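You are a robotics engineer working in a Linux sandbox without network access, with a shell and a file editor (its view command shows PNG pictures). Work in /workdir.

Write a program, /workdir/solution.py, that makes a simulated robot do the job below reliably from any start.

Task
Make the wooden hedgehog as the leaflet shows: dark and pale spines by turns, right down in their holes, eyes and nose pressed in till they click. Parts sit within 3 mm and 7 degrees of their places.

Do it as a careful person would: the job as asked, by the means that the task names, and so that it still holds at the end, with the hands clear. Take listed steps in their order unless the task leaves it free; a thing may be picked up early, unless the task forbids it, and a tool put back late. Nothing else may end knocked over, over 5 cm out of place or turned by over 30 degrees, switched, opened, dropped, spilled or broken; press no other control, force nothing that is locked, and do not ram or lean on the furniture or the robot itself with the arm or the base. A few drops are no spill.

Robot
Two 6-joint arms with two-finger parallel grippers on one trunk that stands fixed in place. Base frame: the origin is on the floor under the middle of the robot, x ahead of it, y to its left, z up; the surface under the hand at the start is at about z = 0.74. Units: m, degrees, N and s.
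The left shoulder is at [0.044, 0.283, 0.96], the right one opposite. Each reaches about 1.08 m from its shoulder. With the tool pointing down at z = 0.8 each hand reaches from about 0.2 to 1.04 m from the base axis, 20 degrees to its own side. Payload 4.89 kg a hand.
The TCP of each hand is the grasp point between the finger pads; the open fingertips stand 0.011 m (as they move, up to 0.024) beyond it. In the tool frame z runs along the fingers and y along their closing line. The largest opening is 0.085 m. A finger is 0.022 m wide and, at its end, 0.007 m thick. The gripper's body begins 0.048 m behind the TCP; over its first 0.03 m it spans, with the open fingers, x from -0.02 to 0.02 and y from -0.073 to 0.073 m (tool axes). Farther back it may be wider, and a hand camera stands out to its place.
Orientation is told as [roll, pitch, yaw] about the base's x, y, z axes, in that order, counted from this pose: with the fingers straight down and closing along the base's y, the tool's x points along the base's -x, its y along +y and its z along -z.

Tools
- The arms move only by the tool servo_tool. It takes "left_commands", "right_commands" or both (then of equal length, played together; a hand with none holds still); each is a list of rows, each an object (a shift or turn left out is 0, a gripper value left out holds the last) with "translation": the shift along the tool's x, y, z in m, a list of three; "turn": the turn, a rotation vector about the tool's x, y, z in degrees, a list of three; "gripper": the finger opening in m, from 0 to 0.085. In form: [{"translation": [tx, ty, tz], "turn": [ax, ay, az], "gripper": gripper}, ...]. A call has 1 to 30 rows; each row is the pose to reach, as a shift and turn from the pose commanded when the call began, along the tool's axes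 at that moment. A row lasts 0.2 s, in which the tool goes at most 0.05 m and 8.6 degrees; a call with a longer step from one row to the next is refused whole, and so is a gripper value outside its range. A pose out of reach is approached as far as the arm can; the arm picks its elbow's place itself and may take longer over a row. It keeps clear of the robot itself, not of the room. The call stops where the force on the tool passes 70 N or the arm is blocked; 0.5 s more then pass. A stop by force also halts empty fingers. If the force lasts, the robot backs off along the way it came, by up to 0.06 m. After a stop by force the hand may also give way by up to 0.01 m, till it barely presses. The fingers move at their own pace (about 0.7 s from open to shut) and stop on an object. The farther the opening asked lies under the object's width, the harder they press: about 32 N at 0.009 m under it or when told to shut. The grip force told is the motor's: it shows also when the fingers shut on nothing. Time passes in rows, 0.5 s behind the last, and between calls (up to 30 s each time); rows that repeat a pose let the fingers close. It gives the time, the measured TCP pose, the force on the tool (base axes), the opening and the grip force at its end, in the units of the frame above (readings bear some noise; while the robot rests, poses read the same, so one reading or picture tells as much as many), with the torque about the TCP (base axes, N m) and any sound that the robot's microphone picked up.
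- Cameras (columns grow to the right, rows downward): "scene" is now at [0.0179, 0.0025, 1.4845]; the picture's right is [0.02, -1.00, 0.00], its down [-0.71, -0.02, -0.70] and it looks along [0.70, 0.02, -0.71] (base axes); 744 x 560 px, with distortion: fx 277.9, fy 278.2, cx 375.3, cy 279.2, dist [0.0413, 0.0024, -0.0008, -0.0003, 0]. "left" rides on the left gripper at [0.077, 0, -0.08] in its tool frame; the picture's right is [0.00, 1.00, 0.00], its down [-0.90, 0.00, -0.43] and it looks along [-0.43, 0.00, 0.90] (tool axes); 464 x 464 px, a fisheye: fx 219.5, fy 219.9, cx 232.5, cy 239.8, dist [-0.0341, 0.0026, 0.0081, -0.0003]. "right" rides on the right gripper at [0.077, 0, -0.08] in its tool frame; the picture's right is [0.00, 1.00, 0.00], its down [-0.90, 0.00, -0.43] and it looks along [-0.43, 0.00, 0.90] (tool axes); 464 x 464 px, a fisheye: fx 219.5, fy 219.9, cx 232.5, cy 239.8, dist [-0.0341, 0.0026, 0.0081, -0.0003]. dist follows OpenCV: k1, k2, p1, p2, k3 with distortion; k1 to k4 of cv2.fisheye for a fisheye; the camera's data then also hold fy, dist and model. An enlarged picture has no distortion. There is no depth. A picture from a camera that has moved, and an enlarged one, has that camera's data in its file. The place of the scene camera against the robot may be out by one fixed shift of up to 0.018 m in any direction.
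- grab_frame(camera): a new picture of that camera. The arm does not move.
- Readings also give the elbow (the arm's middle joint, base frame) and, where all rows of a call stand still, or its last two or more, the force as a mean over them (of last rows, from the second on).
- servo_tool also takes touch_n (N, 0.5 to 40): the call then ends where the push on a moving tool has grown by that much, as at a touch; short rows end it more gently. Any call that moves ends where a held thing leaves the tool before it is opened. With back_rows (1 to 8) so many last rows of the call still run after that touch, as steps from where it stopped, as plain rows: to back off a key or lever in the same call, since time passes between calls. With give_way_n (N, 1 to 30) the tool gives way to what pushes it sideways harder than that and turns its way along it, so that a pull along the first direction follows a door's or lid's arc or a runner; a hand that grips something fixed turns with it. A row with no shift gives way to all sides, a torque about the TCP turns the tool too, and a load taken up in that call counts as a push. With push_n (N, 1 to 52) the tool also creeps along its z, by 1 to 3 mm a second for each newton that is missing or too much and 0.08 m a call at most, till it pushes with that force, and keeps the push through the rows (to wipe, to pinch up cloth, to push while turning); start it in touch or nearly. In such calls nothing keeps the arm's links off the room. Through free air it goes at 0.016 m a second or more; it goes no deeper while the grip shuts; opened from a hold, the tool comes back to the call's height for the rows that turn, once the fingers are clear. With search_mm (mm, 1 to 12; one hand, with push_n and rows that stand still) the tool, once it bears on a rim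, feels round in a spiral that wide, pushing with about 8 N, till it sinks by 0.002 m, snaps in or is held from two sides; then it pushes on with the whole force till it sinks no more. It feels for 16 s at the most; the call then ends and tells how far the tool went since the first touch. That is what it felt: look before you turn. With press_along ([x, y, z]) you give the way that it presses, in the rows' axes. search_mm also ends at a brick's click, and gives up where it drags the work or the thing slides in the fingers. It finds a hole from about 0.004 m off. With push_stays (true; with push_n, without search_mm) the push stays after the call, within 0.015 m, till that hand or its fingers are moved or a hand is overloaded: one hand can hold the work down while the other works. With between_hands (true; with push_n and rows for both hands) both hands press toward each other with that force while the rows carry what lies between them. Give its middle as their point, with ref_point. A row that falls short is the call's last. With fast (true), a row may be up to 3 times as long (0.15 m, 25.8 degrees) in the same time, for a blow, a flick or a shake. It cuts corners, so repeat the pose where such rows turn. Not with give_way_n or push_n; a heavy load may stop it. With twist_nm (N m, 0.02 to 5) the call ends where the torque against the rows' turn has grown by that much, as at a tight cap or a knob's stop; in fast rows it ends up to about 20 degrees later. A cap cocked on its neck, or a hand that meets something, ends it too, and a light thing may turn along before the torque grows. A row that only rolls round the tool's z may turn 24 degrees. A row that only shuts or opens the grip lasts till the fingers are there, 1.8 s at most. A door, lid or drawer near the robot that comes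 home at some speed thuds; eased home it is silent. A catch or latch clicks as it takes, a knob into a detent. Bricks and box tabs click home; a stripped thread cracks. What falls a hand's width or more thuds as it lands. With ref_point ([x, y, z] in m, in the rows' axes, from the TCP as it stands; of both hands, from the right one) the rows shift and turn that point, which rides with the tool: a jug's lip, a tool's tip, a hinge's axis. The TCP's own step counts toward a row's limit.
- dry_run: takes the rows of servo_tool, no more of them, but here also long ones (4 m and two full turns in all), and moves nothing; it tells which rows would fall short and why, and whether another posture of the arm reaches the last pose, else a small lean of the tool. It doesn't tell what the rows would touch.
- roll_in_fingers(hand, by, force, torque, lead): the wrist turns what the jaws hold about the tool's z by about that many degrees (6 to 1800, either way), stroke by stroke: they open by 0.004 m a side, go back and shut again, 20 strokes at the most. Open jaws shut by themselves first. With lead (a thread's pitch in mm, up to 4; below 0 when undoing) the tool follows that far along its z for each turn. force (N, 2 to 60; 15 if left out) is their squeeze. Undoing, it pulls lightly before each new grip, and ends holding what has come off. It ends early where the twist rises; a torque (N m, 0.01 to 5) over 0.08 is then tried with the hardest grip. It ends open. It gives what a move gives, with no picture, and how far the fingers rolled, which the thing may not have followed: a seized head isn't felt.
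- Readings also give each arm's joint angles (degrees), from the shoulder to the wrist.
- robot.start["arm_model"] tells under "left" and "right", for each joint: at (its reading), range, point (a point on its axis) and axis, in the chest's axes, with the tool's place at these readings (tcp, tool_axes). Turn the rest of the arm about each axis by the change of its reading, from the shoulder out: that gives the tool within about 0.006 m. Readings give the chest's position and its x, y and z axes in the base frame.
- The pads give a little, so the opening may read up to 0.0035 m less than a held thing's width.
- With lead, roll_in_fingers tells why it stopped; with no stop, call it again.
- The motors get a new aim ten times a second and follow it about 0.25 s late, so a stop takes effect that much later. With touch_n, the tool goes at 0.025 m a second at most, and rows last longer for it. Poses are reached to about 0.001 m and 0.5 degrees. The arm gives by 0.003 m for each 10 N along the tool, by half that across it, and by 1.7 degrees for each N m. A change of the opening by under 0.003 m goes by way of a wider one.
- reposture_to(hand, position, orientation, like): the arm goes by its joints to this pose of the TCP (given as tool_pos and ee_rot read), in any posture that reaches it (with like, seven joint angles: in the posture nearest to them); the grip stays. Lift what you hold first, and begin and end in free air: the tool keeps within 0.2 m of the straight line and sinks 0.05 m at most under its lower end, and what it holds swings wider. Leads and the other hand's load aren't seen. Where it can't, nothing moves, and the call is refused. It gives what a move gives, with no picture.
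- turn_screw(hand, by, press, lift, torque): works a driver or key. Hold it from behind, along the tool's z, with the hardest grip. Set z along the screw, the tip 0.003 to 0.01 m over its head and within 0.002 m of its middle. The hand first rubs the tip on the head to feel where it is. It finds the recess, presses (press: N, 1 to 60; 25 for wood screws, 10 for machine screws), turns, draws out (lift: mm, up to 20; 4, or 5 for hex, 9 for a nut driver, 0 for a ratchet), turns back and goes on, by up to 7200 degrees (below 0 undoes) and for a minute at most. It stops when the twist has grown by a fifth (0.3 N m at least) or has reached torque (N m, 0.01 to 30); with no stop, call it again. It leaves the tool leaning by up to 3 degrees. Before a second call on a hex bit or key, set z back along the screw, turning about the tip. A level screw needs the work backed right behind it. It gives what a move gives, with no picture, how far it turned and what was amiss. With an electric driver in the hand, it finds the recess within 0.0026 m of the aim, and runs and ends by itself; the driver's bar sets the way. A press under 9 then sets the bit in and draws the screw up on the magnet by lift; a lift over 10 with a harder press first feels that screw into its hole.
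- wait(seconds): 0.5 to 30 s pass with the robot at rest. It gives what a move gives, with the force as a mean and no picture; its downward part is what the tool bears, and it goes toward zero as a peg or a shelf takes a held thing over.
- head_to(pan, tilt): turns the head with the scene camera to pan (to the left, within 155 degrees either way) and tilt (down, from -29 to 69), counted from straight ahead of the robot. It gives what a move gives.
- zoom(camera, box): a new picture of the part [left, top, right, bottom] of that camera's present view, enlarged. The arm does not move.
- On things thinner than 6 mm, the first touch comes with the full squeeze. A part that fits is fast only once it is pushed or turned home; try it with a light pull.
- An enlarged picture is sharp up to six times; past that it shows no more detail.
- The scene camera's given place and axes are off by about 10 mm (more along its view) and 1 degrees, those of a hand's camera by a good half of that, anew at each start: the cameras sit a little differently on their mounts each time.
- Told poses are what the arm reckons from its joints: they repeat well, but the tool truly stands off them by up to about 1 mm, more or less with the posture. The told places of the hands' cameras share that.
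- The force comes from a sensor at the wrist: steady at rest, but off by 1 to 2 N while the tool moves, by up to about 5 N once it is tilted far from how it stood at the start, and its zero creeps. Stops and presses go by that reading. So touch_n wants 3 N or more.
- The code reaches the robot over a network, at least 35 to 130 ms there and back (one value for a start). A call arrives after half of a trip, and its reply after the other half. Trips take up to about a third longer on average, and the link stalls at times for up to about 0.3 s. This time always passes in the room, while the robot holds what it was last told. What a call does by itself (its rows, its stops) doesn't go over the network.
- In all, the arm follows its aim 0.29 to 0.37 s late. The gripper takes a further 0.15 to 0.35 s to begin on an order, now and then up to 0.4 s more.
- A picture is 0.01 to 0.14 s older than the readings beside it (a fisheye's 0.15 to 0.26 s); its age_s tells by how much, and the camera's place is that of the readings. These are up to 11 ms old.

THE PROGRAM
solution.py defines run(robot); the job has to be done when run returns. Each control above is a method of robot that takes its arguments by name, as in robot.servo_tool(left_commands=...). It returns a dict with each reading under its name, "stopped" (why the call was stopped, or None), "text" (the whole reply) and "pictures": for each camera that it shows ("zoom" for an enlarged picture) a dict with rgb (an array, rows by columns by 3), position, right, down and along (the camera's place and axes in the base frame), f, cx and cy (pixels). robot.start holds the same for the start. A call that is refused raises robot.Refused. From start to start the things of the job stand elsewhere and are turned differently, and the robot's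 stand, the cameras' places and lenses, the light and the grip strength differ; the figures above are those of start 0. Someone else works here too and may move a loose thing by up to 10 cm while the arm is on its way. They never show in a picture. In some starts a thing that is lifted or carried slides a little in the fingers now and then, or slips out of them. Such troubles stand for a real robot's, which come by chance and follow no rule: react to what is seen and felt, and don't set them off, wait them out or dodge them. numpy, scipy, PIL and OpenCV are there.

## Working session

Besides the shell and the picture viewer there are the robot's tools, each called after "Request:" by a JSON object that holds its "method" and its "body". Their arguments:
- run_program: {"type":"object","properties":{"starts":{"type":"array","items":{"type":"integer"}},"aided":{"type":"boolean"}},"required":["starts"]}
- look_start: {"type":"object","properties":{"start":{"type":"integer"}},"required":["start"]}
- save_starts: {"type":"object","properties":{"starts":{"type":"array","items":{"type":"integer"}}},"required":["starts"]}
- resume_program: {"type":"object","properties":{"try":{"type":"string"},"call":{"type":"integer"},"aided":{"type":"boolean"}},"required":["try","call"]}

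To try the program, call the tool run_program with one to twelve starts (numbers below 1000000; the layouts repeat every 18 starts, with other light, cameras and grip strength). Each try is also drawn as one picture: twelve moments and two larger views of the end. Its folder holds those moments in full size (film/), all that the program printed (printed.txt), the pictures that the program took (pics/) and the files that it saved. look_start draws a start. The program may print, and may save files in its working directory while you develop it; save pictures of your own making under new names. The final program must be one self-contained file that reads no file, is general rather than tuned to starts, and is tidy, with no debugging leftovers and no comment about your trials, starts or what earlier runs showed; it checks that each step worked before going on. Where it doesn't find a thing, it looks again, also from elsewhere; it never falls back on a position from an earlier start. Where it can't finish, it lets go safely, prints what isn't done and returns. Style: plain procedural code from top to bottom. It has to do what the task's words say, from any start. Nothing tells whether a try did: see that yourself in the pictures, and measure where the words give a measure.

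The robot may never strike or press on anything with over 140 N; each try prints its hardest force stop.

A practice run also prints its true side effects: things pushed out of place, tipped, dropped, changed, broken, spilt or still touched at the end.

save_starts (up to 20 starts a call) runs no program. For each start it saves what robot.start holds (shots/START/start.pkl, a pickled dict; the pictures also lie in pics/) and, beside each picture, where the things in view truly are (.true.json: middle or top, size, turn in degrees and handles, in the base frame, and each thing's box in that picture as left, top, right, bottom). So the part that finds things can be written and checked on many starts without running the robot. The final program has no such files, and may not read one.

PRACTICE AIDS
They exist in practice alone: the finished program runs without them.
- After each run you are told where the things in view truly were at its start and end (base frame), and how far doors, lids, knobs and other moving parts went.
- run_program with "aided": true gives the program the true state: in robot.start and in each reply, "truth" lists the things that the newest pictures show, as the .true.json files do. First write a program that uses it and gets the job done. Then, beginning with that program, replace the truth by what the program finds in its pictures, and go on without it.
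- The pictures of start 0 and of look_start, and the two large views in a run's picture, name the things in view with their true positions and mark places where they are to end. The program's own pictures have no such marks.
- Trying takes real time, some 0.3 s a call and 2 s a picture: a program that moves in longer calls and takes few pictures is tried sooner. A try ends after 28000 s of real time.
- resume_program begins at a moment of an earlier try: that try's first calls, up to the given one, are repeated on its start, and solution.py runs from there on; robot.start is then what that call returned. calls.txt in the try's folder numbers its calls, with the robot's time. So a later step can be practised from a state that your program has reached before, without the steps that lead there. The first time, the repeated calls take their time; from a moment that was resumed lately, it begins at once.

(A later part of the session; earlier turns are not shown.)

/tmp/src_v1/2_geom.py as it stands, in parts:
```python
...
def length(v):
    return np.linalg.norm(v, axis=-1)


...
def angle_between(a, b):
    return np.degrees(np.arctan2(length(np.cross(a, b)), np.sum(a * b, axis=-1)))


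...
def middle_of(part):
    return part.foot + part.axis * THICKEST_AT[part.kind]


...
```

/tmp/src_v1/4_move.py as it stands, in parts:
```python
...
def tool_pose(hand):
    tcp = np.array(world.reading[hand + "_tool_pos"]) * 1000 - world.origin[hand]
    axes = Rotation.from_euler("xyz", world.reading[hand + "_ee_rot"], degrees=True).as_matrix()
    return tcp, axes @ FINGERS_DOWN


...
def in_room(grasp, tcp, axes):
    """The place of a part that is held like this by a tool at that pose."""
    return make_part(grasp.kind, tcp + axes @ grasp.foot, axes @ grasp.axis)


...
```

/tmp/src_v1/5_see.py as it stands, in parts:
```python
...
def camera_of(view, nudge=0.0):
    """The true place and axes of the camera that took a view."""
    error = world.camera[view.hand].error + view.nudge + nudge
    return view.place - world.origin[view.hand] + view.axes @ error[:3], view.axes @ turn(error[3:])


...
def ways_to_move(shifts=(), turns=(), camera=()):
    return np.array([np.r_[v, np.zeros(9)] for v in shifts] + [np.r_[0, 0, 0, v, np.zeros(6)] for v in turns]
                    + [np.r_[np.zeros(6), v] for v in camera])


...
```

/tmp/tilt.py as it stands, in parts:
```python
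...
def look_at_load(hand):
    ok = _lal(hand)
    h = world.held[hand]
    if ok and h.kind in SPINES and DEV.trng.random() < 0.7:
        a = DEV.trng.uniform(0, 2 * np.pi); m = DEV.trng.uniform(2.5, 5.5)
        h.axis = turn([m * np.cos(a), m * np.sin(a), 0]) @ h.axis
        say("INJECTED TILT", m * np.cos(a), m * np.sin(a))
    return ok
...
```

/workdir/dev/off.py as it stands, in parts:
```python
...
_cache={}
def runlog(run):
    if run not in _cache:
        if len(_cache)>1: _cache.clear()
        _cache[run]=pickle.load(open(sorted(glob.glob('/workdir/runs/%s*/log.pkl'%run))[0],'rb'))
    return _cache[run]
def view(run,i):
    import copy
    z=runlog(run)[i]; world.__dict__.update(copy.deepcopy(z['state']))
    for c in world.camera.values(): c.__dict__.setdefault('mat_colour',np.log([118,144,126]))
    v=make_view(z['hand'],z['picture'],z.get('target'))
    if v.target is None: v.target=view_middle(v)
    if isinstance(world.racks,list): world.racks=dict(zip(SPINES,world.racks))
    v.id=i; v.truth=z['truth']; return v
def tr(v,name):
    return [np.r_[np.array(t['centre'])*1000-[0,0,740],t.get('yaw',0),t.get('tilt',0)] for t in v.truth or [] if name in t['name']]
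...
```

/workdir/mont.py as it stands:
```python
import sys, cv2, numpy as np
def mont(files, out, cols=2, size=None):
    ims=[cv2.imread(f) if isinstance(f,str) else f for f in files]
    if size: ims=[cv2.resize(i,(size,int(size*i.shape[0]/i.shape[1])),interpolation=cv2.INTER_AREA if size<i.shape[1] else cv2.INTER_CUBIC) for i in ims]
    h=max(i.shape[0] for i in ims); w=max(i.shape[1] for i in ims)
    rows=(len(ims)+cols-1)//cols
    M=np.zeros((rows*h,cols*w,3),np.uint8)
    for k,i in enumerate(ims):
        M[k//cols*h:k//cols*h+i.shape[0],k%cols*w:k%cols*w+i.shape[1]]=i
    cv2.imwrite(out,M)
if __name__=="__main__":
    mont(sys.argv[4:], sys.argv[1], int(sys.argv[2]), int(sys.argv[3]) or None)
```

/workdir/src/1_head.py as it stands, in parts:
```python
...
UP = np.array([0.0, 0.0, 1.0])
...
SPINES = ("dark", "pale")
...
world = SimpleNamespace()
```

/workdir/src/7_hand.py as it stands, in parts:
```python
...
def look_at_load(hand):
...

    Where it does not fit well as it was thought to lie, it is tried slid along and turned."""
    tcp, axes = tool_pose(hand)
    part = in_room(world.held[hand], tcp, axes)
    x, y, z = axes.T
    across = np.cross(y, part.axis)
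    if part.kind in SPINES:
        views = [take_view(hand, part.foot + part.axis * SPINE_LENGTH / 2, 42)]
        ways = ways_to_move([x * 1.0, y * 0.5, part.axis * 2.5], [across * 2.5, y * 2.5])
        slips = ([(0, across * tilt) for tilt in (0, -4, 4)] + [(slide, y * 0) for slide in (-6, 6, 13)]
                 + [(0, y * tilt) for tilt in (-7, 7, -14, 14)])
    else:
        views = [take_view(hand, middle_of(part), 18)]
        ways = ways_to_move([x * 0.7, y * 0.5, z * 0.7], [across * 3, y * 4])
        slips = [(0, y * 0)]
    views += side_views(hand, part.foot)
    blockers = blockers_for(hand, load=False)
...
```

View /tmp/m.png

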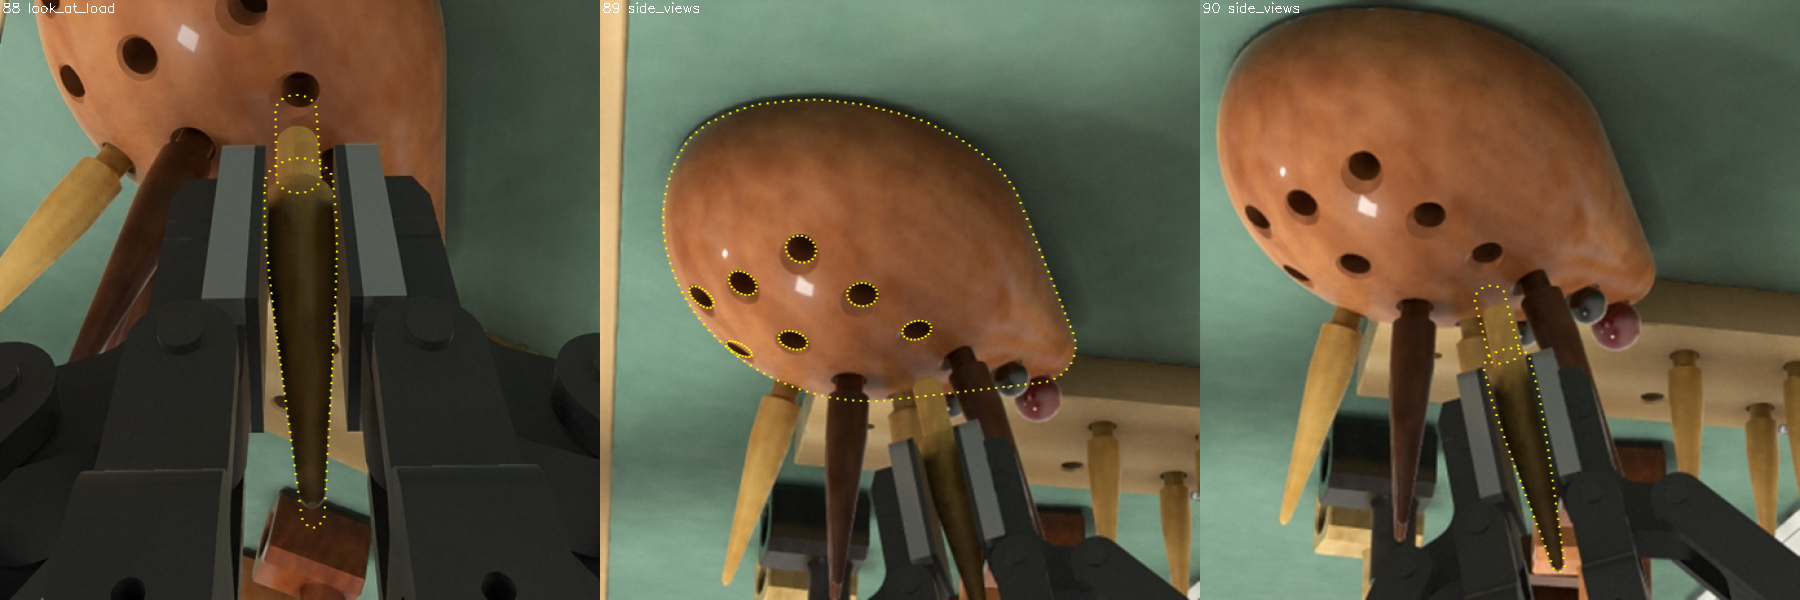

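```bash
cd /workdir && cat /tmp/ll.py; nproc; free -g | head -2; ls runs/*/log.pkl | wc -l; ls runs/*/log.pkl | cut -c6-8 | uniq -c; df -h /workdir | tail -1
```

```text
exec(open('/workdir/dev/off.py').read())
import copy
new=look_at_load
s=open('/tmp/src_023/7_hand.py').read(); a=s.index('def look_at_load'); exec(s[a:s.index('\n\n\n',a)]); old=look_at_load
errs={True:[],False:[]}
for run in sorted(os.listdir('/workdir/runs'))[int(sys.argv[1])::2]:
    if not run.startswith(('023',)): continue
    L=runlog(run)
    for i,z in enumerate(L):
        if z['tag']!='look_at_load': continue
        hand=z['hand']
        q=[view(run,j) for j in (i+2,i+1,i) if j==i or L[i+1]['tag']=='side_views' and L[j]['tag']=='side_views']
        take_view=lambda *a: Q.pop()
        held=copy.deepcopy(world.held[hand]); part=in_room(held,*tool_pose(hand)); ax=tool_pose(hand)[1]
        T=min(tr(q[-1],{'dark':'walnut','pale':'maple'}.get(part.kind,part.kind)),key=lambda t:length(t[:3]-middle_of(part)))
        ps=[part]
        for fn in (old,new):
            Q=list(q); world.held[hand]=copy.deepcopy(held); ok=fn(hand); ps.append(in_room(world.held[hand],*tool_pose(hand)))
        e=[angle_between(p.axis,UP)-T[4] for p in ps]; d=[length(p.foot+p.axis*{"eye": 10, "nose": 12.5}.get(part.kind, 38.25)-T[:3]) for p in ps]; errs[part.kind in SPINES].append(e+d)
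        if abs(e[2])>3 or d[2]>2.5 or not ok: print(run,i,part.kind,len(q),ok,'tilt',np.array(e),'pos',np.array(d),flush=True)
for k,e in errs.items(): print(k,len(e),np.sqrt((np.array(e)**2).mean(0)))
2
               total        used        free      shared  buff/cache   available
Mem:               3           0           3           0           0           3
73
      1 003
      1 004
      1 005
      2 006
      4 009
      3 010
      2 011
      1 012
      1 013
      1 014
      4 015
      4 016
      1 017
      4 018
      2 019
      3 020
      4 021
      4 022
     12 023
     12 024
      6 029
/dev/vda        252G   11G   71G  14% /
```

```bash
cd /workdir && mkdir -p /tmp/loads && cat > /tmp/mk.py <<'E'
exec(open('/workdir/dev/off.py').read())
for run in sorted(os.listdir('/workdir/runs')):
    if not run.startswith(tuple(sys.argv[1:])) or not os.path.exists(f'/workdir/runs/{run}/log.pkl'): continue
    _cache.clear(); L=runlog(run); out={}
    for i,z in enumerate(L):
        if z['tag']=='look_at_load' and z['state']['held'][z['hand']].kind in SPINES:
            out[i]=z
            for j in (i+1,i+2):
                if L[i+1]['tag']=='side_views' and L[j]['tag']=='side_views': out[j]=L[j]
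    for z in out.values(): z['dots']=[]
    pickle.dump(out,open(f'/tmp/loads/{run}.pkl','wb')); del L
print([t for t in z['truth'] if 'spine' in t['name']][:2])
E
python3 /tmp/mk.py 021 022 023 024 029; du -sh /tmp/loads
cat > /tmp/ev.py <<'E'
exec(open('/workdir/dev/off.py').read())
import copy
cv2.setNumThreads(1)
name,k=sys.argv[1],int(sys.argv[2])
if len(sys.argv)>3: exec(open(sys.argv[3]).read())
res=[]
for f in sorted(glob.glob('/tmp/loads/*.pkl'))[k::2]:
    run=f.split('/')[-1][:-4]; _cache.clear(); L=_cache[run]=pickle.load(open(f,'rb'))
    for i,z in L.items():
        if z['tag']!='look_at_load': continue
        hand=z['hand']
        q=[view(run,j) for j in (i+2,i+1,i) if j==i or j in L and L[j]['tag']=='side_views']
        take_view=lambda *a: Q.pop()
        tcp,ax=tool_pose(hand); part=in_room(world.held[hand],tcp,ax)
        T=tr(q[-1],{'dark':'walnut','pale':'maple'}[part.kind])
        if not T: continue
        T=min(T,key=lambda t:length(t[:3]-middle_of(part)))
        Q=list(q); t0=time.time(); ok=look_at_load(hand); fit=in_room(world.held[hand],tcp,ax)
        s=(camera_of(q[0])[0]-part.foot)@ax
        side=np.degrees(np.arctan2(abs(s[1]),s[0])) if len(q)==3 else -1
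        res.append(dict(run=run,i=i,kind=part.kind,ok=ok,side=side,t=time.time()-t0,
            prior=np.r_[(part.foot+part.axis*38.25-T[:3])@ax,angle_between(part.axis,UP)-T[4]],
            fit=np.r_[(fit.foot+fit.axis*38.25-T[:3])@ax,angle_between(fit.axis,UP)-T[4]],
            turn=np.degrees(np.arcsin(fit.axis@ax[:,:2])-np.arcsin(part.axis@ax[:,:2]))))
pickle.dump(res,open(f'/tmp/ev_{name}_{k}.pkl','wb'))
E
cat > /tmp/sh.py <<'E'
import pickle,sys,numpy as np
np.set_printoptions(precision=1,suppress=True,linewidth=200)
R=sum((pickle.load(open(f'/tmp/ev_{sys.argv[1]}_{k}.pkl','rb')) for k in (0,1)),[])
for lo,hi in ((-2,0),(0,20),(20,35),(35,60),(60,120),(120,150),(150,181),(-2,181)):
    r=[x for x in R if lo<=x['side']<hi]
    if r: print(lo,hi,len(r),*[(k,np.round(np.percentile(abs(np.array([x[k] for x in r])),90,axis=0),1)) for k in ('prior','fit','turn')],'t %.1f'%np.mean([x['t'] for x in r]))
if len(sys.argv)>2:
  for x in R:
    if abs(x['fit'][:2]).max()>2.4 or abs(x['fit'][2])>3 or abs(x['fit'][3])>3 or not x['ok']: print(x['run'],x['i'],x['kind'],x['ok'],'side %.0f'%x['side'],x['prior'],x['fit'],x['turn'])
E
export OMP_NUM_THREADS=1 OPENBLAS_NUM_THREADS=1; (timeout 500 python3 /tmp/ev.py base 0 & timeout 500 python3 /tmp/ev.py base 1; wait); python3 /tmp/sh.py base v
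```

```text
[{'name': 'walnut spine', 'centre': [0.703, -0.02, 0.813], 'size': [0.012, 0.012, 0.076], 'yaw': -3.0, 'tilt': 22, 'foot_top_z': [0.775, 0.85]}, {'name': 'maple spine', 'centre': [0.679, -0.002, 0.815], 'size': [0.012, 0.012, 0.076], 'yaw': -120.0, 'tilt': 20, 'foot_top_z': [0.777, 0.854]}]
937M	/tmp/loads
-2 0 22 ('prior', array([1.4, 0.7, 0.7, 1.5])) ('fit', array([1.3, 1.3, 1.7, 0.7])) ('turn', array([0.7, 1.9])) t 0.1
0 20 8 ('prior', array([1.3, 0.6, 0.6, 2.3])) ('fit', array([2.6, 1.2, 1.7, 1.6])) ('turn', array([2.2, 2.6])) t 0.2
20 35 13 ('prior', array([1. , 0.7, 0.5, 1.6])) ('fit', array([2.2, 1.1, 1. , 1.5])) ('turn', array([1.2, 2.2])) t 0.1
35 60 45 ('prior', array([1.6, 1. , 0.7, 1.6])) ('fit', array([1.8, 1.5, 1.1, 1.8])) ('turn', array([1.8, 2.6])) t 0.1
60 120 235 ('prior', array([1.5, 0.9, 0.8, 1.5])) ('fit', array([1.7, 1.3, 0.9, 1.3])) ('turn', array([1.4, 2.5])) t 0.1
120 150 104 ('prior', array([1.3, 0.8, 0.8, 1.5])) ('fit', array([1.7, 1.4, 1.2, 1.5])) ('turn', array([2.1, 2.2])) t 0.1
150 181 58 ('prior', array([1.7, 0.8, 0.9, 1.5])) ('fit', array([2.3, 1.3, 1.4, 1.8])) ('turn', array([1.7, 1.9])) t 0.2
-2 181 485 ('prior', array([1.5, 0.8, 0.8, 1.6])) ('fit', array([1.8, 1.4, 1.1, 1.5])) ('turn', array([1.6, 2.4])) t 0.1
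021_start2 76 dark True side 159 [ -4.5   1.1 -10.9  -2.6] [-3.7  0.  -2.8 -3.9] [ 1.5 -2.6]
021_start2 81 dark True side 156 [-7.3  1.6  4.1 -5.3] [-2.9  1.2  2.2 -2. ] [ 9.6 -3.9]
021_start2 86 dark True side 160 [-5.2  0.6  5.7 -4.5] [-2.6  1.4 -1.6 -2.7] [1.5 1.1]
023_start115 138 pale True side 146 [ 1.1 -0.2 -0.8 -0.5] [-1.  -1.2  0.7 -3.5] [-3.   0.5]
023_start117 109 dark True side 29 [-0.1 -0.5 -0.3 -0.5] [-2.4  0.7  0.7 -1.3] [-1.2  1.7]
023_start119 64 dark True side 156 [-0.7  0.4 -0.8  0.7] [-2.4 -0.3  0.6  2. ] [-1.5 -1. ]
024_start110 67 dark True side 166 [ 0.3 -0.5 -0.5 -1.5] [-2.5 -0.6  2.6 -1.8] [-3.1  1.6]
024_start110 88 pale True side 47 [-0.4  0.2  0.5  1.7] [-2.6 -1.6  1.7 -1.9] [-1.8 -3.1]
024_start110 135 pale True side 57 [-1.8 -1.   0.5 -1.6] [-2.4 -1.2  0.8 -1.2] [0.6 1.3]
029_start216 88 pale True side 6 [ 1.4  0.1  0.1 -1.1] [-3.9 -0.8  3.2 -2.7] [-4.3  0.5]
029_start227 100 pale True side 27 [-0.9  0.6  0.2  2. ] [-2.4  0.6  0.5 -1.2] [-0.7 -3.5]
021_start5 148 dark True side 127 [ -0.9  -0.6 -17.8   0.3] [ 0.1 -1.7 -9.3  5.2] [ 4.9 -0.2]
021_start5 153 dark True side 126 [ -0.9   0.1 -19.3   1.5] [ -3.6  -0.  -28.2  -0.2] [-2.2  4.2]
021_start5 158 dark True side 129 [ -1.9  -0.3 -18.1   1.7] [ -2.6   1.4 -20.9  -0.3] [-2.3  5.2]
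023_start114 65 pale True side 98 [-2.1 -0.5 -0.2  1. ] [-2.5  0.2 -0.1  1.8] [-0.8 -0. ]
024_start113 87 pale True side 166 [-1.7 -0.4 -0.7 -0.2] [-2.7 -1.4  0.3 -0.9] [-1.3 -0.1]
029_start218 53 pale True side 70 [-2.1 -0.1 -0.1  0. ] [-2.6  0.5 -0.2  0.8] [-0.7 -0.9]
029_start218 82 pale True side 111 [-2.7 -0.8 -0.3 -1.2] [-3.1 -1.   0.4 -0.8] [-0.8 -1.2]
```

```bash
cd /workdir && cat > /tmp/rg.py <<'E'
import pickle,sys,numpy as np
np.set_printoptions(precision=2,suppress=True,linewidth=200)
R=sum((pickle.load(open(f'/tmp/ev_{sys.argv[1]}_{k}.pkl','rb')) for k in (0,1)),[])
if len(sys.argv)>2:
  for x in R:
    if abs(x['prior'][:3]).max()>2.8 or abs(x['prior'][3])>3.2: print(x['run'],x['i'],'side %.0f'%x['side'],x['prior'],x['fit'],x['turn'])
R=[x for x in R if abs(x['prior'][:3]).max()<2.8]
for tag,r in (('end-on',[x for x in R if not 35<x['side']<145]),('side-on',[x for x in R if 35<x['side']<145])):
    P=np.array([x['prior'] for x in r]); F=np.array([x['fit'] for x in r]); D=F-P
    g=-((P-P.mean(0))*(D-D.mean(0))).sum(0)/((D-D.mean(0))**2).sum(0)
    print(tag,len(r),'prior',P.mean(0),P.std(0),'fit',F.mean(0),F.std(0),'gain',g,(P+g*D).std(0),'turn',np.mean([x['turn'] for x in r],0),np.std([x['turn'] for x in r],0))
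E
python3 /tmp/rg.py base v
```

```text
021_start2 76 side 159 [ -4.55   1.13 -10.9   -2.57] [-3.67  0.   -2.82 -3.91] [ 1.49 -2.61]
021_start2 81 side 156 [-7.31  1.58  4.15 -5.34] [-2.9   1.16  2.15 -2.02] [ 9.58 -3.86]
021_start2 86 side 160 [-5.18  0.58  5.66 -4.48] [-2.59  1.45 -1.57 -2.71] [1.49 1.14]
022_start20 93 side 103 [ 1.2   0.6   8.12 -0.28] [-0.12  1.13  0.2   0.6 ] [-4.27  0.38]
022_start20 126 side 83 [ 0.37 -0.03  9.49  1.62] [-0.68  1.03  0.52 -0.66] [-2.57 -0.65]
022_start26 105 side 98 [-0.67 -0.07  3.84 -0.98] [-0.95  0.49 -0.74 -0.22] [-0.16 -0.79]
023_start111 82 side 85 [2.06 0.37 6.61 0.02] [ 0.36  1.05 -0.05  1.66] [-1.61  0.76]
023_start111 87 side 81 [-1.02  2.54 -6.03 -0.74] [0.47 1.28 0.35 0.87] [-1.65 -2.02]
023_start111 120 side 119 [ 0.37  1.02  9.01 -0.33] [-0.27  1.62  1.31 -1.01] [-1.63 -0.24]
024_start124 78 side 147 [-2.84  0.64  0.49 -0.57] [-2.15  0.81  0.13 -0.26] [-1.81  1.1 ]
021_start5 148 side 127 [ -0.9   -0.6  -17.77   0.32] [ 0.14 -1.67 -9.33  5.23] [ 4.9 -0.2]
021_start5 153 side 126 [ -0.91   0.1  -19.31   1.51] [ -3.61  -0.01 -28.21  -0.23] [-2.16  4.23]
021_start5 158 side 129 [ -1.91  -0.27 -18.07   1.65] [ -2.62   1.37 -20.91  -0.35] [-2.29  5.25]
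021_start5 163 side 126 [ -0.56   1.36 -12.28   0.62] [-0.46 -0.18  0.06 -0.38] [-0.97 -1.11]
021_start5 168 side 126 [-0.12 -0.65 -3.46 -1.45] [-0.38 -0.78 -0.06 -0.27] [ 1.19 -0.45]
022_start22 137 side 126 [ 1.5   0.4   4.07 -0.42] [-0.22  1.01 -0.26  0.03] [0.39 0.74]
022_start33 154 side 125 [-0.46  0.66  3.47 -1.53] [-0.5   1.44 -0.42 -0.15] [-0.16  1.77]
023_start109 151 side 119 [-0.77 -0.01  2.32 -6.59] [ 0.18  0.15  0.53 -0.27] [ 6.56 -0.29]
023_start109 156 side 120 [ 0.23  0.16  1.72 -6.59] [ 0.64  0.36  0.26 -0.92] [ 5.89 -0.09]
023_start109 161 side 120 [ 0.93 -0.46  2.2  -7.43] [ 0.46 -0.25  0.35 -1.39] [6.1  0.63]
023_start109 166 side 117 [ 1.88  0.56  1.11 -6.49] [0.8  0.28 0.86 0.28] [ 7.06 -0.52]
023_start109 169 side 108 [ 2.49 -0.84  1.32 -8.86] [ 2.21 -0.47 -0.45  0.17] [ 9.07 -0.29]
023_start109 172 side 108 [ 1.66  0.09  5.03 -5.81] [-1.29 -0.02  1.26 -2.35] [ 3.7  -0.96]
023_start109 175 side 109 [ 1.34 -0.17  1.86 -8.8 ] [ 1.06 -0.22  0.15 -0.14] [ 8.76 -0.14]
024_start134 116 side 100 [ 0.48  0.62  4.27 -1.02] [-0.16  1.54 -0.27  0.07] [0.31 1.55]
end-on 111 prior [ 0.07 -0.   -0.2  -0.  ] [0.81 0.47 0.42 0.88] fit [-0.5   0.17  0.08 -0.18] [1.   0.78 0.86 1.02] gain [0.38 0.22 0.11 0.36] [0.67 0.43 0.41 0.79] turn [-0.63  0.15] [0.95 1.28]
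side-on 355 prior [ 0.14 -0.09 -0.14 -0.35] [0.87 0.51 0.47 1.25] fit [-0.59  0.04  0.28 -0.45] [0.85 0.87 0.55 0.85] gain [0.54 0.22 0.37 0.71] [0.79 0.46 0.42 0.75] turn [-0.57  0.16] [1.2  1.38]
```

```bash
cd /workdir && cat > /tmp/var.py <<'E'
import inspect
src=inspect.getsource(look_at_load)
old='ways = ways_to_move([x * 1.0, y * 0.5, part.axis * 2.5], [across * 2.5, y * 2.5])'
a,b,c,d,e=map(float,name.split('_')[:5])
src=src.replace(old,f'ways = ways_to_move([x * {a}, y * {b}, part.axis * {c}], [across * {d}, y * {e}])')
exec(src)
E
export OMP_NUM_THREADS=1 OPENBLAS_NUM_THREADS=1; for n in 0.3_0.3_2.5_1.5_1.5 0.15_0.15_2_0.8_0.8 0.08_0.08_2_0.4_0.4 0.15_0.15_2.5_2.5_2.5; do (python3 /tmp/ev.py $n 0 /tmp/var.py & python3 /tmp/ev.py $n 1 /tmp/var.py; wait); echo == $n; python3 /tmp/rg.py $n; python3 /tmp/sh.py $n v | tail -n +9; done
```

```text
== 0.3_0.3_2.5_1.5_1.5
end-on 111 prior [ 0.07 -0.   -0.2  -0.  ] [0.81 0.47 0.42 0.88] fit [-0.22  0.16 -0.06 -0.09] [0.75 0.77 0.65 1.03] gain [0.64 0.21 0.21 0.36] [0.73 0.43 0.39 0.8 ] turn [-0.24  0.14] [1.01 1.27]
side-on 355 prior [ 0.14 -0.09 -0.14 -0.35] [0.87 0.51 0.47 1.25] fit [-0.38  0.03  0.22 -0.31] [0.87 0.85 0.71 0.95] gain [0.51 0.22 0.24 0.67] [0.83 0.46 0.43 0.82] turn [-0.28  0.15] [1.34 1.35]
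021_start2 76 dark True side 159 [ -4.5   1.1 -10.9  -2.6] [-4.4 -0.1 -2.9 -4.9] [ 0.1 -2.9]
021_start2 81 dark True side 156 [-7.3  1.6  4.1 -5.3] [-7.   2.3 -3.  -7.6] [-1.4 -1.9]
021_start2 86 dark True side 160 [-5.2  0.6  5.7 -4.5] [-3.8  1.5 -0.9 -3.2] [0.2 1.4]
023_start111 115 pale True side 129 [ 0.7 -0.2 -0.5  0.9] [1.9 0.5 5.5 7. ] [7.9 0.4]
024_start110 102 dark True side 75 [-0.1 -0.5 -1.   0.5] [ 0.2  0.4 -1.4  3.8] [3.6 1.9]
024_start124 78 dark True side 147 [-2.8  0.6  0.5 -0.6] [-3.1  0.8  1.6 -1. ] [-4.3  1.1]
021_start15 148 dark True side 13 [ 1.3 -0.5  0.3 -0.5] [ 1.7  0.4  0.2 -6.7] [6.7 0.3]
021_start5 148 dark True side 127 [ -0.9  -0.6 -17.8   0.3] [ -0.2   0.6 -31.4   3.4] [3.  2.2]
021_start5 153 dark True side 126 [ -0.9   0.1 -19.3   1.5] [ -1.6   0.6 -29.8   0.9] [-0.7  2.3]
021_start5 158 dark True side 129 [ -1.9  -0.3 -18.1   1.7] [ -1.2   0.1 -10.2   3.9] [2.2 2.3]
023_start109 166 pale True side 117 [ 1.9  0.6  1.1 -6.5] [ 2.1  0.3  1.1 -6.1] [ 0.5 -0.4]
023_start109 169 pale True side 108 [ 2.5 -0.8  1.3 -8.9] [ 3.6 -0.5 -0.8  2.3] [11.2 -0.3]
023_start114 65 pale True side 98 [-2.1 -0.5 -0.2  1. ] [-2.4  0.2 -0.1  1.7] [-0.8 -0. ]
023_start125 81 pale True side 99 [-0.6 -0.7 -0.6  2.1] [-1.   0.9  3.7  1.4] [-1.2  1.7]
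024_start120 68 pale True side 95 [-0.4 -0.2  0.4  1.2] [-0.5  1.1  5.1  1.2] [-0.8  1. ]
024_start134 74 pale True side 93 [-0.8 -0.3 -0.5  1.2] [-0.6  1.2  3.1  0.4] [0.5 0.7]
029_start218 53 pale True side 70 [-2.1 -0.1 -0.1  0. ] [-2.6  0.5 -0.2  0.8] [-0.7 -0.9]
029_start218 82 pale True side 111 [-2.7 -0.8 -0.3 -1.2] [-3.1 -1.   0.4 -0.8] [-0.8 -1.2]
== 0.15_0.15_2_0.8_0.8
end-on 111 prior [ 0.07 -0.   -0.2  -0.  ] [0.81 0.47 0.42 0.88] fit [ 0.02  0.15 -0.08  0.  ] [0.87 0.71 1.09 1.5 ] gain [0.17 0.21 0.06 0.17] [0.81 0.44 0.41 0.84] turn [0.18 0.11] [1.76 1.25]
side-on 355 prior [ 0.14 -0.09 -0.14 -0.35] [0.87 0.51 0.47 1.25] fit [-0.   -0.04  0.08  0.06] [1.   0.75 0.68 1.36] gain [-0.24  0.19  0.28  0.45] [0.87 0.49 0.42 0.94] turn [0.37 0.05] [1.84 1.28]
021_start2 57 pale True side 97 [ 1.6  1.6 -0.1 -1. ] [ 1.7  1.9  0.  -3.1] [1.5 1.4]
021_start2 76 dark True side 159 [ -4.5   1.1 -10.9  -2.6] [-4.8  1.3 -1.6 -3.2] [-0.5 -0.5]
021_start2 81 dark True side 156 [-7.3  1.6  4.1 -5.3] [-7.   2.1 -1.2 -7.2] [ 0.1 -2.2]
021_start2 86 dark True side 160 [-5.2  0.6  5.7 -4.5] [-4.8  0.8  5.3 -2.9] [1.9 0.6]
021_start2 132 pale True side 38 [ 1.3  0.1 -0.3  0.7] [ 2.5 -1.1  1.7  4.1] [ 5.8 -0.8]
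023_start111 87 pale True side 81 [-1.   2.5 -6.  -0.7] [0.2 2.6 0.5 1.4] [-2.1  0.4]
023_start111 94 dark True side 158 [ 0.4 -0.2  0.3  0.5] [1.7 0.5 2.2 4.2] [6.  0.2]
023_start111 115 pale True side 129 [ 0.7 -0.2 -0.5  0.9] [2.1 0.5 5.3 7. ] [8.  0.4]
023_start111 134 pale True side 99 [ 1.1  0.3 -0.6 -0.2] [2.1 1.  1.2 3.5] [3.7 0.7]
023_start115 101 pale True side 153 [-1.8  0.1 -0.   0.9] [-1.4 -0.7  5.5 -0.2] [ 0.8 -1.7]
023_start115 122 dark True side 162 [ 1.1  0.4 -0.7 -0.5] [ 2.3 -0.2  2.4  5. ] [5.5 0.6]
023_start115 138 pale True side 146 [ 1.1 -0.2 -0.8 -0.5] [ 0.1 -1.1  0.1 -7.2] [-6.8  0.4]
023_start119 71 dark True side 166 [0.2 0.3 0.  0.5] [ 1.2 -0.2 -1.9  4.2] [5.5 0.1]
023_start122 105 pale True side 52 [ 1.6  0.4 -0.7 -0.2] [ 2.5 -0.   1.2  4.6] [4.8 0. ]
024_start110 81 pale True side 113 [-0.3  0.2 -0.2 -3.1] [-0.7  0.1 -0.3 -3.5] [0.4 1.1]
024_start110 88 pale True side 47 [-0.4  0.2  0.5  1.7] [0.8 0.6 1.9 5.3] [4.9 0.9]
024_start112 125 pale True side 59 [ 2.  -1.  -0.  -0.4] [ 3.2 -1.7  0.7  5.9] [ 6.4 -0.4]
024_start117 94 pale True side 8 [ 0.4  0.6 -0.5  0.8] [1.6 0.1 1.1 3.9] [ 5.8 -1.3]
024_start117 129 pale True side 115 [ 0.9  0.4 -0.2 -0.5] [1.7 0.5 0.9 4.2] [4.8 0.4]
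024_start122 118 pale True side 102 [ 1.4  0.3 -1.  -0.7] [ 2.1 -0.  -2.7  3.5] [ 4.3 -0.2]
024_start124 73 dark True side 157 [-0.3  0.9 -0.1  0.5] [ 0.5  1.2 -1.4  3.8] [ 5.6 -0.5]
024_start124 78 dark True side 147 [-2.8  0.6  0.5 -0.6] [-2.6  0.7  0.2 -0. ] [-1.4  1.2]
024_start124 120 dark True side 133 [ 0.2 -0.4  0.2 -0.7] [0.9 0.  0.  3.9] [4.6 0.4]
024_start139 120 pale True side 66 [ 0.5  0.9 -0.3 -0. ] [1.3 1.2 0.5 3.5] [3.3 1.5]
024_start139 148 pale True side 114 [ 1.6  0.7 -0.4  0.4] [ 2.8 -0.3  1.1  5.4] [ 5.4 -0.8]
029_start227 136 pale True side 126 [-0.8  0.7  0.2 -0.6] [-0.7 -0.2  3.8  1.2] [ 2.1 -1.2]
021_start15 148 dark True side 13 [ 1.3 -0.5  0.3 -0.5] [ 2.3  0.2  1.  -5.2] [5.2 0.6]
021_start15 162 dark True side 62 [ 0.3 -0.5 -0.5 -0.6] [ 0.4 -0.9 -0.  -3.4] [ 2.3 -1.6]
021_start5 148 dark True side 127 [ -0.9  -0.6 -17.8   0.3] [-1.3 -1.  -4.5 -1.3] [-1.7 -1.5]
021_start5 153 dark True side 126 [ -0.9   0.1 -19.3   1.5] [ -1.6   0.6 -29.9   1.1] [-0.5  2.2]
021_start5 158 dark True side 129 [ -1.9  -0.3 -18.1   1.7] [-0.9  0.2 -7.3  2.3] [0.7 1.4]
021_start5 163 dark True side 126 [ -0.6   1.4 -12.3   0.6] [-0.1  0.3 -5.6  1.8] [ 1.2 -0.8]
023_start109 166 pale True side 117 [ 1.9  0.6  1.1 -6.5] [ 3.8  0.2 -1.7  6. ] [12.9 -0.7]
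023_start109 169 pale True side 108 [ 2.5 -0.8  1.3 -8.9] [ 4.2 -0.5 -1.2  3. ] [11.9 -0.3]
023_start109 175 pale True side 109 [ 1.3 -0.2  1.9 -8.8] [ 2.9 -0.3 -0.4  2.5] [11.4 -0.2]
023_start116 93 dark True side 113 [ 1.5 -0.1 -0.2 -0.6] [ 2.2  0.1 -2.3  4. ] [4.5 0.9]
023_start125 81 pale True side 99 [-0.6 -0.7 -0.6  2.1] [-0.4 -1.   0.3  3.5] [ 0.3 -1.8]
024_start120 101 pale True side 102 [ 1.  -0.5  0.1  1.9] [ 0.7 -1.1  0.3  3.4] [ 0.8 -1.3]
024_start123 106 dark True side 76 [ 1.7  0.   0.3 -0.4] [ 2.5  0.5 -2.   3.2] [3.8 0.1]
024_start143 84 dark True side 40 [-0.1 -1.1 -0.7  0.6] [ 1.3  0.1 -0.4 -6.4] [7.1 0.7]
029_start218 82 pale True side 111 [-2.7 -0.8 -0.3 -1.2] [-2.9 -1.1  0.3 -0.8] [-0.7 -1.2]
== 0.08_0.08_2_0.4_0.4
end-on 111 prior [ 0.07 -0.   -0.2  -0.  ] [0.81 0.47 0.42 0.88] fit [ 0.18  0.02 -0.11 -0.03] [0.92 0.55 1.61 2.5 ] gain [0.24 0.23 0.04 0.07] [0.8  0.46 0.41 0.86] turn [ 0.93 -0.15] [3.26 1.31]
side-on 355 prior [ 0.14 -0.09 -0.14 -0.35] [0.87 0.51 0.47 1.25] fit [ 0.22 -0.12  0.19  0.32] [1.04 0.59 1.25 1.71] gain [-0.28  0.24  0.1   0.35] [0.86 0.5  0.45 1.  ] turn [ 0.73 -0.03] [2.33 1.42]
021_start2 76 dark True side 159 [ -4.5   1.1 -10.9  -2.6] [ -4.3   1.  -22.6  -3.6] [ 0.3 -1.4]
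021_start2 81 dark True side 156 [-7.3  1.6  4.1 -5.3] [-7.2  1.9 -1.2 -6.6] [ 0.1 -1.5]
021_start2 86 dark True side 160 [-5.2  0.6  5.7 -4.5] [-3.7  0.7  3.5  0. ] [6.4 0.7]
021_start2 132 pale True side 38 [ 1.3  0.1 -0.3  0.7] [2.6 0.4 1.9 6.3] [6.3 2. ]
021_start2 164 pale True side 83 [ 1.9  0.  -0.6 -1.6] [3.1 0.1 1.7 3.9] [6.6 0.3]
022_start20 81 dark True side 169 [-0.7 -0.2 -0.  -1.7] [-0.7 -0.5 -5.3 -3.1] [-0.2 -1.6]
022_start20 114 pale True side 83 [ 0.9  0.3 -0.1 -0. ] [0.9 0.  3.7 1.1] [ 1.3 -0.7]
022_start20 126 dark True side 83 [ 0.4 -0.   9.5  1.6] [ 0.3 -0.1  7.8  1.3] [-0.5 -0.7]
022_start20 147 pale True side 125 [ 0.6  0.7 -0.4  0.6] [-0.6  0.5 -5.6 -5.7] [-6.5 -0.3]
022_start26 150 pale True side 174 [-1.1  0.1  0.1  0.9] [-0.3 -0.3 -2.5 -3.2] [6.7 0.3]
022_start26 192 pale True side -1 [-1.6  0.1  0.3  0.4] [-1.5 -0.3  5.1 -0. ] [ 0.2 -1. ]
023_start108 58 dark True side 132 [ 0.2  0.2  0.5 -0.6] [ 1.2  0.5 -0.7  3.3] [6.7 0.8]
023_start111 77 pale True side 91 [-0.   0.1 -0.5 -0.1] [0.7 0.8 3.6 0.2] [-0.2  3.6]
023_start111 87 pale True side 81 [-1.   2.5 -6.  -0.7] [0.2 2.5 0.9 0.9] [-1.6  0.3]
023_start111 94 dark True side 158 [ 0.4 -0.2  0.3  0.5] [1.8 0.3 2.8 5. ] [7.  0.2]
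023_start111 162 pale True side 145 [ 0.1  0.1 -0.3 -1.6] [ 0.1  0.7  6.5 -1.2] [-0.3  2.3]
023_start117 81 pale True side 112 [-0.3  0.5 -0.8 -2.2] [ 0.5 -0.5  3.8 -1.2] [ 1.1 -2.9]
023_start117 123 pale True side 38 [-0.1  0.5  0.3  0.3] [ 1.1  0.3  0.2 -6. ] [ 6.6 -0.2]
023_start117 130 pale True side 141 [ 0.1 -0.3 -0.8 -0.6] [ 1.4 -0.7  4.1  6.4] [ 6.9 -1.3]
023_start119 64 dark True side 156 [-0.7  0.4 -0.8  0.7] [ 0.5 -0.1 -1.  -5.2] [ 6.  -0.5]
023_start119 71 dark True side 166 [0.2 0.3 0.  0.5] [ 1.5 -0.1 -1.2  4.9] [ 6.7 -0.1]
023_start119 127 pale True side 129 [ 0.1  0.5 -0.1  0.3] [ 1.1  0.7 -1.5  5.5] [ 5.4 -0.3]
023_start122 70 dark True side 50 [ 0.8 -1.  -0.5  0.6] [ 1.9 -0.6  2.   4.3] [5.7 0.5]
023_start122 105 pale True side 52 [ 1.6  0.4 -0.7 -0.2] [2.8 0.1 0.3 6. ] [ 6.3 -0.2]
024_start110 130 pale True side 52 [-0.7 -0.2  0.1 -1.6] [ 0.7 -0.7  3.6  5.8] [ 7.4 -0.6]
024_start112 125 pale True side 59 [ 2.  -1.  -0.  -0.4] [ 3.2 -1.2  0.7  5.8] [6.6 0.5]
024_start117 59 pale True side 97 [ 1.2 -0.1  0.7 -0.8] [ 2.5  0.1  3.6 -3.7] [6.9 0.7]
024_start117 80 dark True side 115 [ 0.1  0.1  0.2 -1.4] [0.3 0.5 5.1 0.6] [1.7 1.2]
024_start117 94 pale True side 8 [ 0.4  0.6 -0.5  0.8] [1.5 0.1 1.2 4. ] [ 5.9 -1.4]
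024_start117 115 dark True side 156 [ 0.4 -0.6 -0.5 -0.7] [ 0.6 -0.1  3.9  0.3] [0.7 1.4]
024_start122 125 pale True side -1 [ 0.1  0.5 -0.1  1.5] [-1.1  0.9  3.   8.7] [-7.3  0.3]
024_start124 73 dark True side 157 [-0.3  0.9 -0.1  0.5] [ 0.8  1.1 -1.5  4.7] [ 6.6 -0.3]
024_start124 78 dark True side 147 [-2.8  0.6  0.5 -0.6] [-2.8  0.7  0.2  0.1] [-1.   1.2]
024_start124 120 dark True side 133 [ 0.2 -0.4  0.2 -0.7] [ 1.3 -0.1 -0.7  5.4] [6.  0.7]
024_start139 134 dark True side 153 [-1.1 -0.6 -0.1 -0.7] [ 0.2 -0.5  2.3  6.6] [7.3 0.7]
029_start216 60 dark True side 75 [-1.2 -0.2  0.2  1.3] [0.8 0.1 4.  3.4] [7.3 0.6]
029_start216 88 pale True side 6 [ 1.4  0.1  0.1 -1.1] [-1.  -0.4  3.8 -3.7] [-14.3  -0.5]
029_start227 100 pale True side 27 [-0.9  0.6  0.2  2. ] [ 0.4  0.3 -3.6  5.6] [ 7.3 -2.3]
021_start15 120 dark True side 58 [ 1.6 -0.8 -0.6 -1.5] [ 2.8 -1.1 -2.5  1.7] [ 6.2 -1.1]
021_start15 141 pale True side 47 [ 0.5 -1.3 -0.6 -0.3] [ 1.2 -0.7  3.6  0.2] [0.2 3.5]
021_start15 148 dark True side 13 [ 1.3 -0.5  0.3 -0.5] [ 2.6 -0.5  0.6 -7.4] [ 7.1 -0.5]
021_start5 99 pale True side 61 [ 0.2 -0.2 -1.1 -2.1] [ 1.5  0.1  6.2 -1.1] [0.4 0.9]
021_start5 148 dark True side 127 [ -0.9  -0.6 -17.8   0.3] [ -0.8  -1.4 -20.8   1.3] [ 0.6 -5. ]
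021_start5 153 dark True side 126 [ -0.9   0.1 -19.3   1.5] [ -1.4   0.5 -27.7   1.1] [-0.5  1.4]
021_start5 158 dark True side 129 [ -1.9  -0.3 -18.1   1.7] [ -1.9   0.8 -17.8   1.6] [-0.3  5.3]
021_start5 163 dark True side 126 [ -0.6   1.4 -12.3   0.6] [  2.2   1.3 -10.2  14.5] [13.9  0.7]
021_start5 168 dark True side 126 [-0.1 -0.7 -3.5 -1.4] [ 1.4 -1.  -0.9  4.7] [ 6.2 -1.1]
022_start22 137 pale True side 126 [ 1.5  0.4  4.1 -0.4] [2.5 0.6 0.7 5.3] [5.7 0. ]
022_start33 147 dark True side 114 [ 1.4 -0.6  2.4  0.2] [1.9 0.1 0.9 7.2] [7.  0.3]
022_start33 173 pale True side 101 [ 0.1 -0.  -0.2 -0.5] [ 2.5 -0.5 -5.2 12.5] [13.7 -1.6]
022_start33 180 pale True side -1 [ 0.8 -0.9  0.3  0.6] [ 2.1 -0.6  2.5 -6.2] [7.2 0.4]
023_start109 166 pale True side 117 [ 1.9  0.6  1.1 -6.5] [ 3.9  0.3 -1.8  6.6] [13.6 -0.9]
023_start109 169 pale True side 108 [ 2.5 -0.8  1.3 -8.9] [ 4.5 -0.6 -1.3  4.2] [13.1 -0.3]
023_start109 175 pale True side 109 [ 1.3 -0.2  1.9 -8.8] [ 3.3 -0.3 -0.9  4.4] [13.3 -0.2]
023_start116 93 dark True side 113 [ 1.5 -0.1 -0.2 -0.6] [ 2.5  0.1 -2.4  4.8] [5.3 0.9]
023_start116 107 pale True side 14 [ 0.2  0.2  0.6 -2.3] [ 2.6  0.3 -6.8  8.5] [13.9  0.7]
023_start121 80 pale True side 100 [ 0.5 -0.3 -0.3  1.2] [0.6 0.1 5.7 0.4] [0.  0.8]
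023_start121 157 pale True side -1 [ 0.1  0.3 -0.2  0.5] [ 1.4  0.3  4.1 -6.6] [ 7.2 -0.6]
023_start125 81 pale True side 99 [-0.6 -0.7 -0.6  2.1] [-0.6 -1.   0.3  3.6] [ 0.  -1.7]
024_start111 143 pale True side -1 [ 0.1 -0.4 -0.6  0.4] [ 1.3 -0.4  1.6 -5.7] [6.5 0.4]
024_start113 87 pale True side 166 [-1.7 -0.4 -0.7 -0.2] [-0.4 -0.9  0.9  4.9] [ 7.3 -0.1]
024_start134 109 pale True side 38 [-0.9  0.2  0.  -2. ] [-2.2  0.2 -0.5 -4.3] [-6.5 -0.6]
024_start143 77 dark True side 61 [ 0.2 -1.   0.4  0.6] [ 4.2 -0.9  8.3  8.3] [14.2 -0.6]
024_start143 147 pale True side -1 [ 0.2  0.3 -0.4  1.6] [ 1.4  0.1 -3.3 -5.6] [ 7.2 -1.1]
029_start218 82 pale True side 111 [-2.7 -0.8 -0.3 -1.2] [-2.8 -1.1  0.2 -0.7] [-0.5 -1.2]
== 0.15_0.15_2.5_2.5_2.5
end-on 111 prior [ 0.07 -0.   -0.2  -0.  ] [0.81 0.47 0.42 0.88] fit [ 0.02  0.13 -0.   -0.05] [0.91 0.74 1.17 1.82] gain [0.1  0.17 0.03 0.12] [0.81 0.45 0.42 0.85] turn [0.22 0.07] [1.97 1.28]
side-on 355 prior [ 0.14 -0.09 -0.14 -0.35] [0.87 0.51 0.47 1.25] fit [ 0.02 -0.05  0.15  0.04] [0.99 0.74 0.77 1.45] gain [-0.19  0.21  0.23  0.41] [0.87 0.48 0.43 1.02] turn [0.39 0.03] [1.8  1.29]
021_start2 57 pale True side 97 [ 1.6  1.6 -0.1 -1. ] [ 1.9  1.9  0.1 -3.4] [1.9 1.5]
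021_start2 76 dark True side 159 [ -4.5   1.1 -10.9  -2.6] [-4.4  0.1 -1.6 -4.4] [ 0.7 -2.6]
021_start2 81 dark True side 156 [-7.3  1.6  4.1 -5.3] [-7.4  2.4 -3.1 -7.8] [-2.  -1.7]
021_start2 86 dark True side 160 [-5.2  0.6  5.7 -4.5] [-4.7  0.8  5.2 -2.9] [2.  0.6]
021_start2 120 pale True side 114 [ 1.4  0.5 -0.6 -1.2] [ 1.9 -0.1 -0.5  4.2] [ 3.7 -4. ]
021_start2 132 pale True side 38 [ 1.3  0.1 -0.3  0.7] [2.4 0.5 1.6 5.8] [5.6 2. ]
021_start2 139 pale True side 92 [ 1.1  0.8 -0.  -0.1] [ 1.7 -0.5  2.2  3.3] [ 3.6 -2.8]
021_start2 164 pale True side 83 [ 1.9  0.  -0.6 -1.6] [ 2.6 -1.1  0.3  3.9] [ 4.9 -2.5]
021_start2 171 pale True side 109 [ 1.   0.  -0.8  0.4] [ 1.3 -1.2  3.8  1.3] [ 2.8 -2.2]
022_start20 133 dark True side 145 [ 0.6 -0.7  0.2 -0.6] [1.3 0.4 3.5 3.4] [3.7 2.1]
023_start111 77 pale True side 91 [-0.   0.1 -0.5 -0.1] [0.6 1.4 3.1 0.4] [-0.5  2.5]
023_start111 115 pale True side 129 [ 0.7 -0.2 -0.5  0.9] [2.2 0.5 5.2 7.1] [8.1 0.4]
023_start115 101 pale True side 153 [-1.8  0.1 -0.   0.9] [-1.4 -0.6  5.3 -0.6] [ 1.1 -1.9]
023_start115 138 pale True side 146 [ 1.1 -0.2 -0.8 -0.5] [ 0.6 -1.1 -0.2 -4.3] [-3.9  0.3]
023_start117 74 dark True side 140 [-0.6 -0.7  0.3  0.6] [-0.1  0.   3.7 -0.9] [1.5 0.6]
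023_start119 64 dark True side 156 [-0.7  0.4 -0.8  0.7] [-0.1 -0.2 -1.  -3.7] [ 4.4 -0.6]
023_start122 70 dark True side 50 [ 0.8 -1.  -0.5  0.6] [ 1.7 -0.5  1.6  3.6] [4.7 0.4]
023_start122 105 pale True side 52 [ 1.6  0.4 -0.7 -0.2] [ 2.4 -0.   1.   4.1] [4.4 0. ]
024_start110 81 pale True side 113 [-0.3  0.2 -0.2 -3.1] [-0.6  0.1 -0.3 -3.5] [0.4 1.1]
024_start110 88 pale True side 47 [-0.4  0.2  0.5  1.7] [ 1.3 -1.   2.5  4.3] [ 6.4 -2. ]
024_start110 102 dark True side 75 [-0.1 -0.5 -1.   0.5] [ 0.5  0.4 -1.7  4.2] [4.  1.9]
024_start117 94 pale True side 8 [ 0.4  0.6 -0.5  0.8] [1.6 0.1 1.1 3.9] [ 5.8 -1.3]
024_start117 129 pale True side 115 [ 0.9  0.4 -0.2 -0.5] [ 2.1 -0.4  3.2  6.4] [ 7.4 -1.7]
024_start124 78 dark True side 147 [-2.8  0.6  0.5 -0.6] [-3.4  0.8  1.8 -1. ] [-4.6  1.1]
024_start139 148 pale True side 114 [ 1.6  0.7 -0.4  0.4] [ 2.8 -0.2  1.6  5.9] [ 5.9 -0.9]
021_start15 141 pale True side 47 [ 0.5 -1.3 -0.6 -0.3] [ 1.8 -0.1  1.5 -4.7] [5.  2.1]
021_start15 148 dark True side 13 [ 1.3 -0.5  0.3 -0.5] [  3.8  -0.8   1.2 -13.7] [13.3 -2. ]
021_start15 162 dark True side 62 [ 0.3 -0.5 -0.5 -0.6] [ 0.6 -0.9 -0.1 -3.6] [ 2.6 -1.6]
021_start5 148 dark True side 127 [ -0.9  -0.6 -17.8   0.3] [ -1.1   0.2 -32.1  -1.1] [-1.8  4.6]
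021_start5 153 dark True side 126 [ -0.9   0.1 -19.3   1.5] [ -1.7   0.8 -32.4   1.4] [-0.3  2.5]
021_start5 163 dark True side 126 [ -0.6   1.4 -12.3   0.6] [ 1.1 -0.1 -2.7  3.4] [ 2.8 -1.4]
022_start22 137 pale True side 126 [ 1.5  0.4  4.1 -0.4] [ 2.3  0.7 -0.1  4.2] [4.6 0.2]
023_start109 166 pale True side 117 [ 1.9  0.6  1.1 -6.5] [ 1.8  0.3  1.8 -8.2] [-1.7 -0.3]
023_start109 169 pale True side 108 [ 2.5 -0.8  1.3 -8.9] [ 4.  -0.5 -1.2  2.6] [11.5 -0.3]
023_start109 175 pale True side 109 [ 1.3 -0.2  1.9 -8.8] [ 2.8 -0.3 -0.4  2.5] [11.4 -0.2]
023_start116 93 dark True side 113 [ 1.5 -0.1 -0.2 -0.6] [ 2.1  0.1 -2.1  3.9] [4.4 0.9]
023_start118 97 pale True side 7 [-1.  -0.4  0.1 -2.1] [-0.1  0.5  5.7  2.3] [4.7 1.6]
023_start125 81 pale True side 99 [-0.6 -0.7 -0.6  2.1] [-0.3 -1.   0.3  3.5] [ 0.4 -1.8]
024_start111 73 dark True side 133 [ 0.3 -0.3  0.2  0.3] [1.  0.6 1.3 3.1] [4.1 0.5]
024_start120 68 pale True side 95 [-0.4 -0.2  0.4  1.2] [-0.6 -0.2  0.4  3. ] [-0.8 -1.7]
024_start120 101 pale True side 102 [ 1.  -0.5  0.1  1.9] [ 0.9 -1.1  0.4  3.7] [ 1.2 -1.3]
024_start120 129 dark True side 150 [-0.3 -0.9  0.2 -0.5] [-0.9 -1.5 -1.  -3.9] [-3.1 -2.9]
024_start143 84 dark True side 40 [-0.1 -1.1 -0.7  0.6] [ 1.   0.1 -0.5 -5.7] [6.2 0.9]
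029_start218 82 pale True side 111 [-2.7 -0.8 -0.3 -1.2] [-2.9 -1.   0.3 -0.8] [-0.7 -1.2]
```

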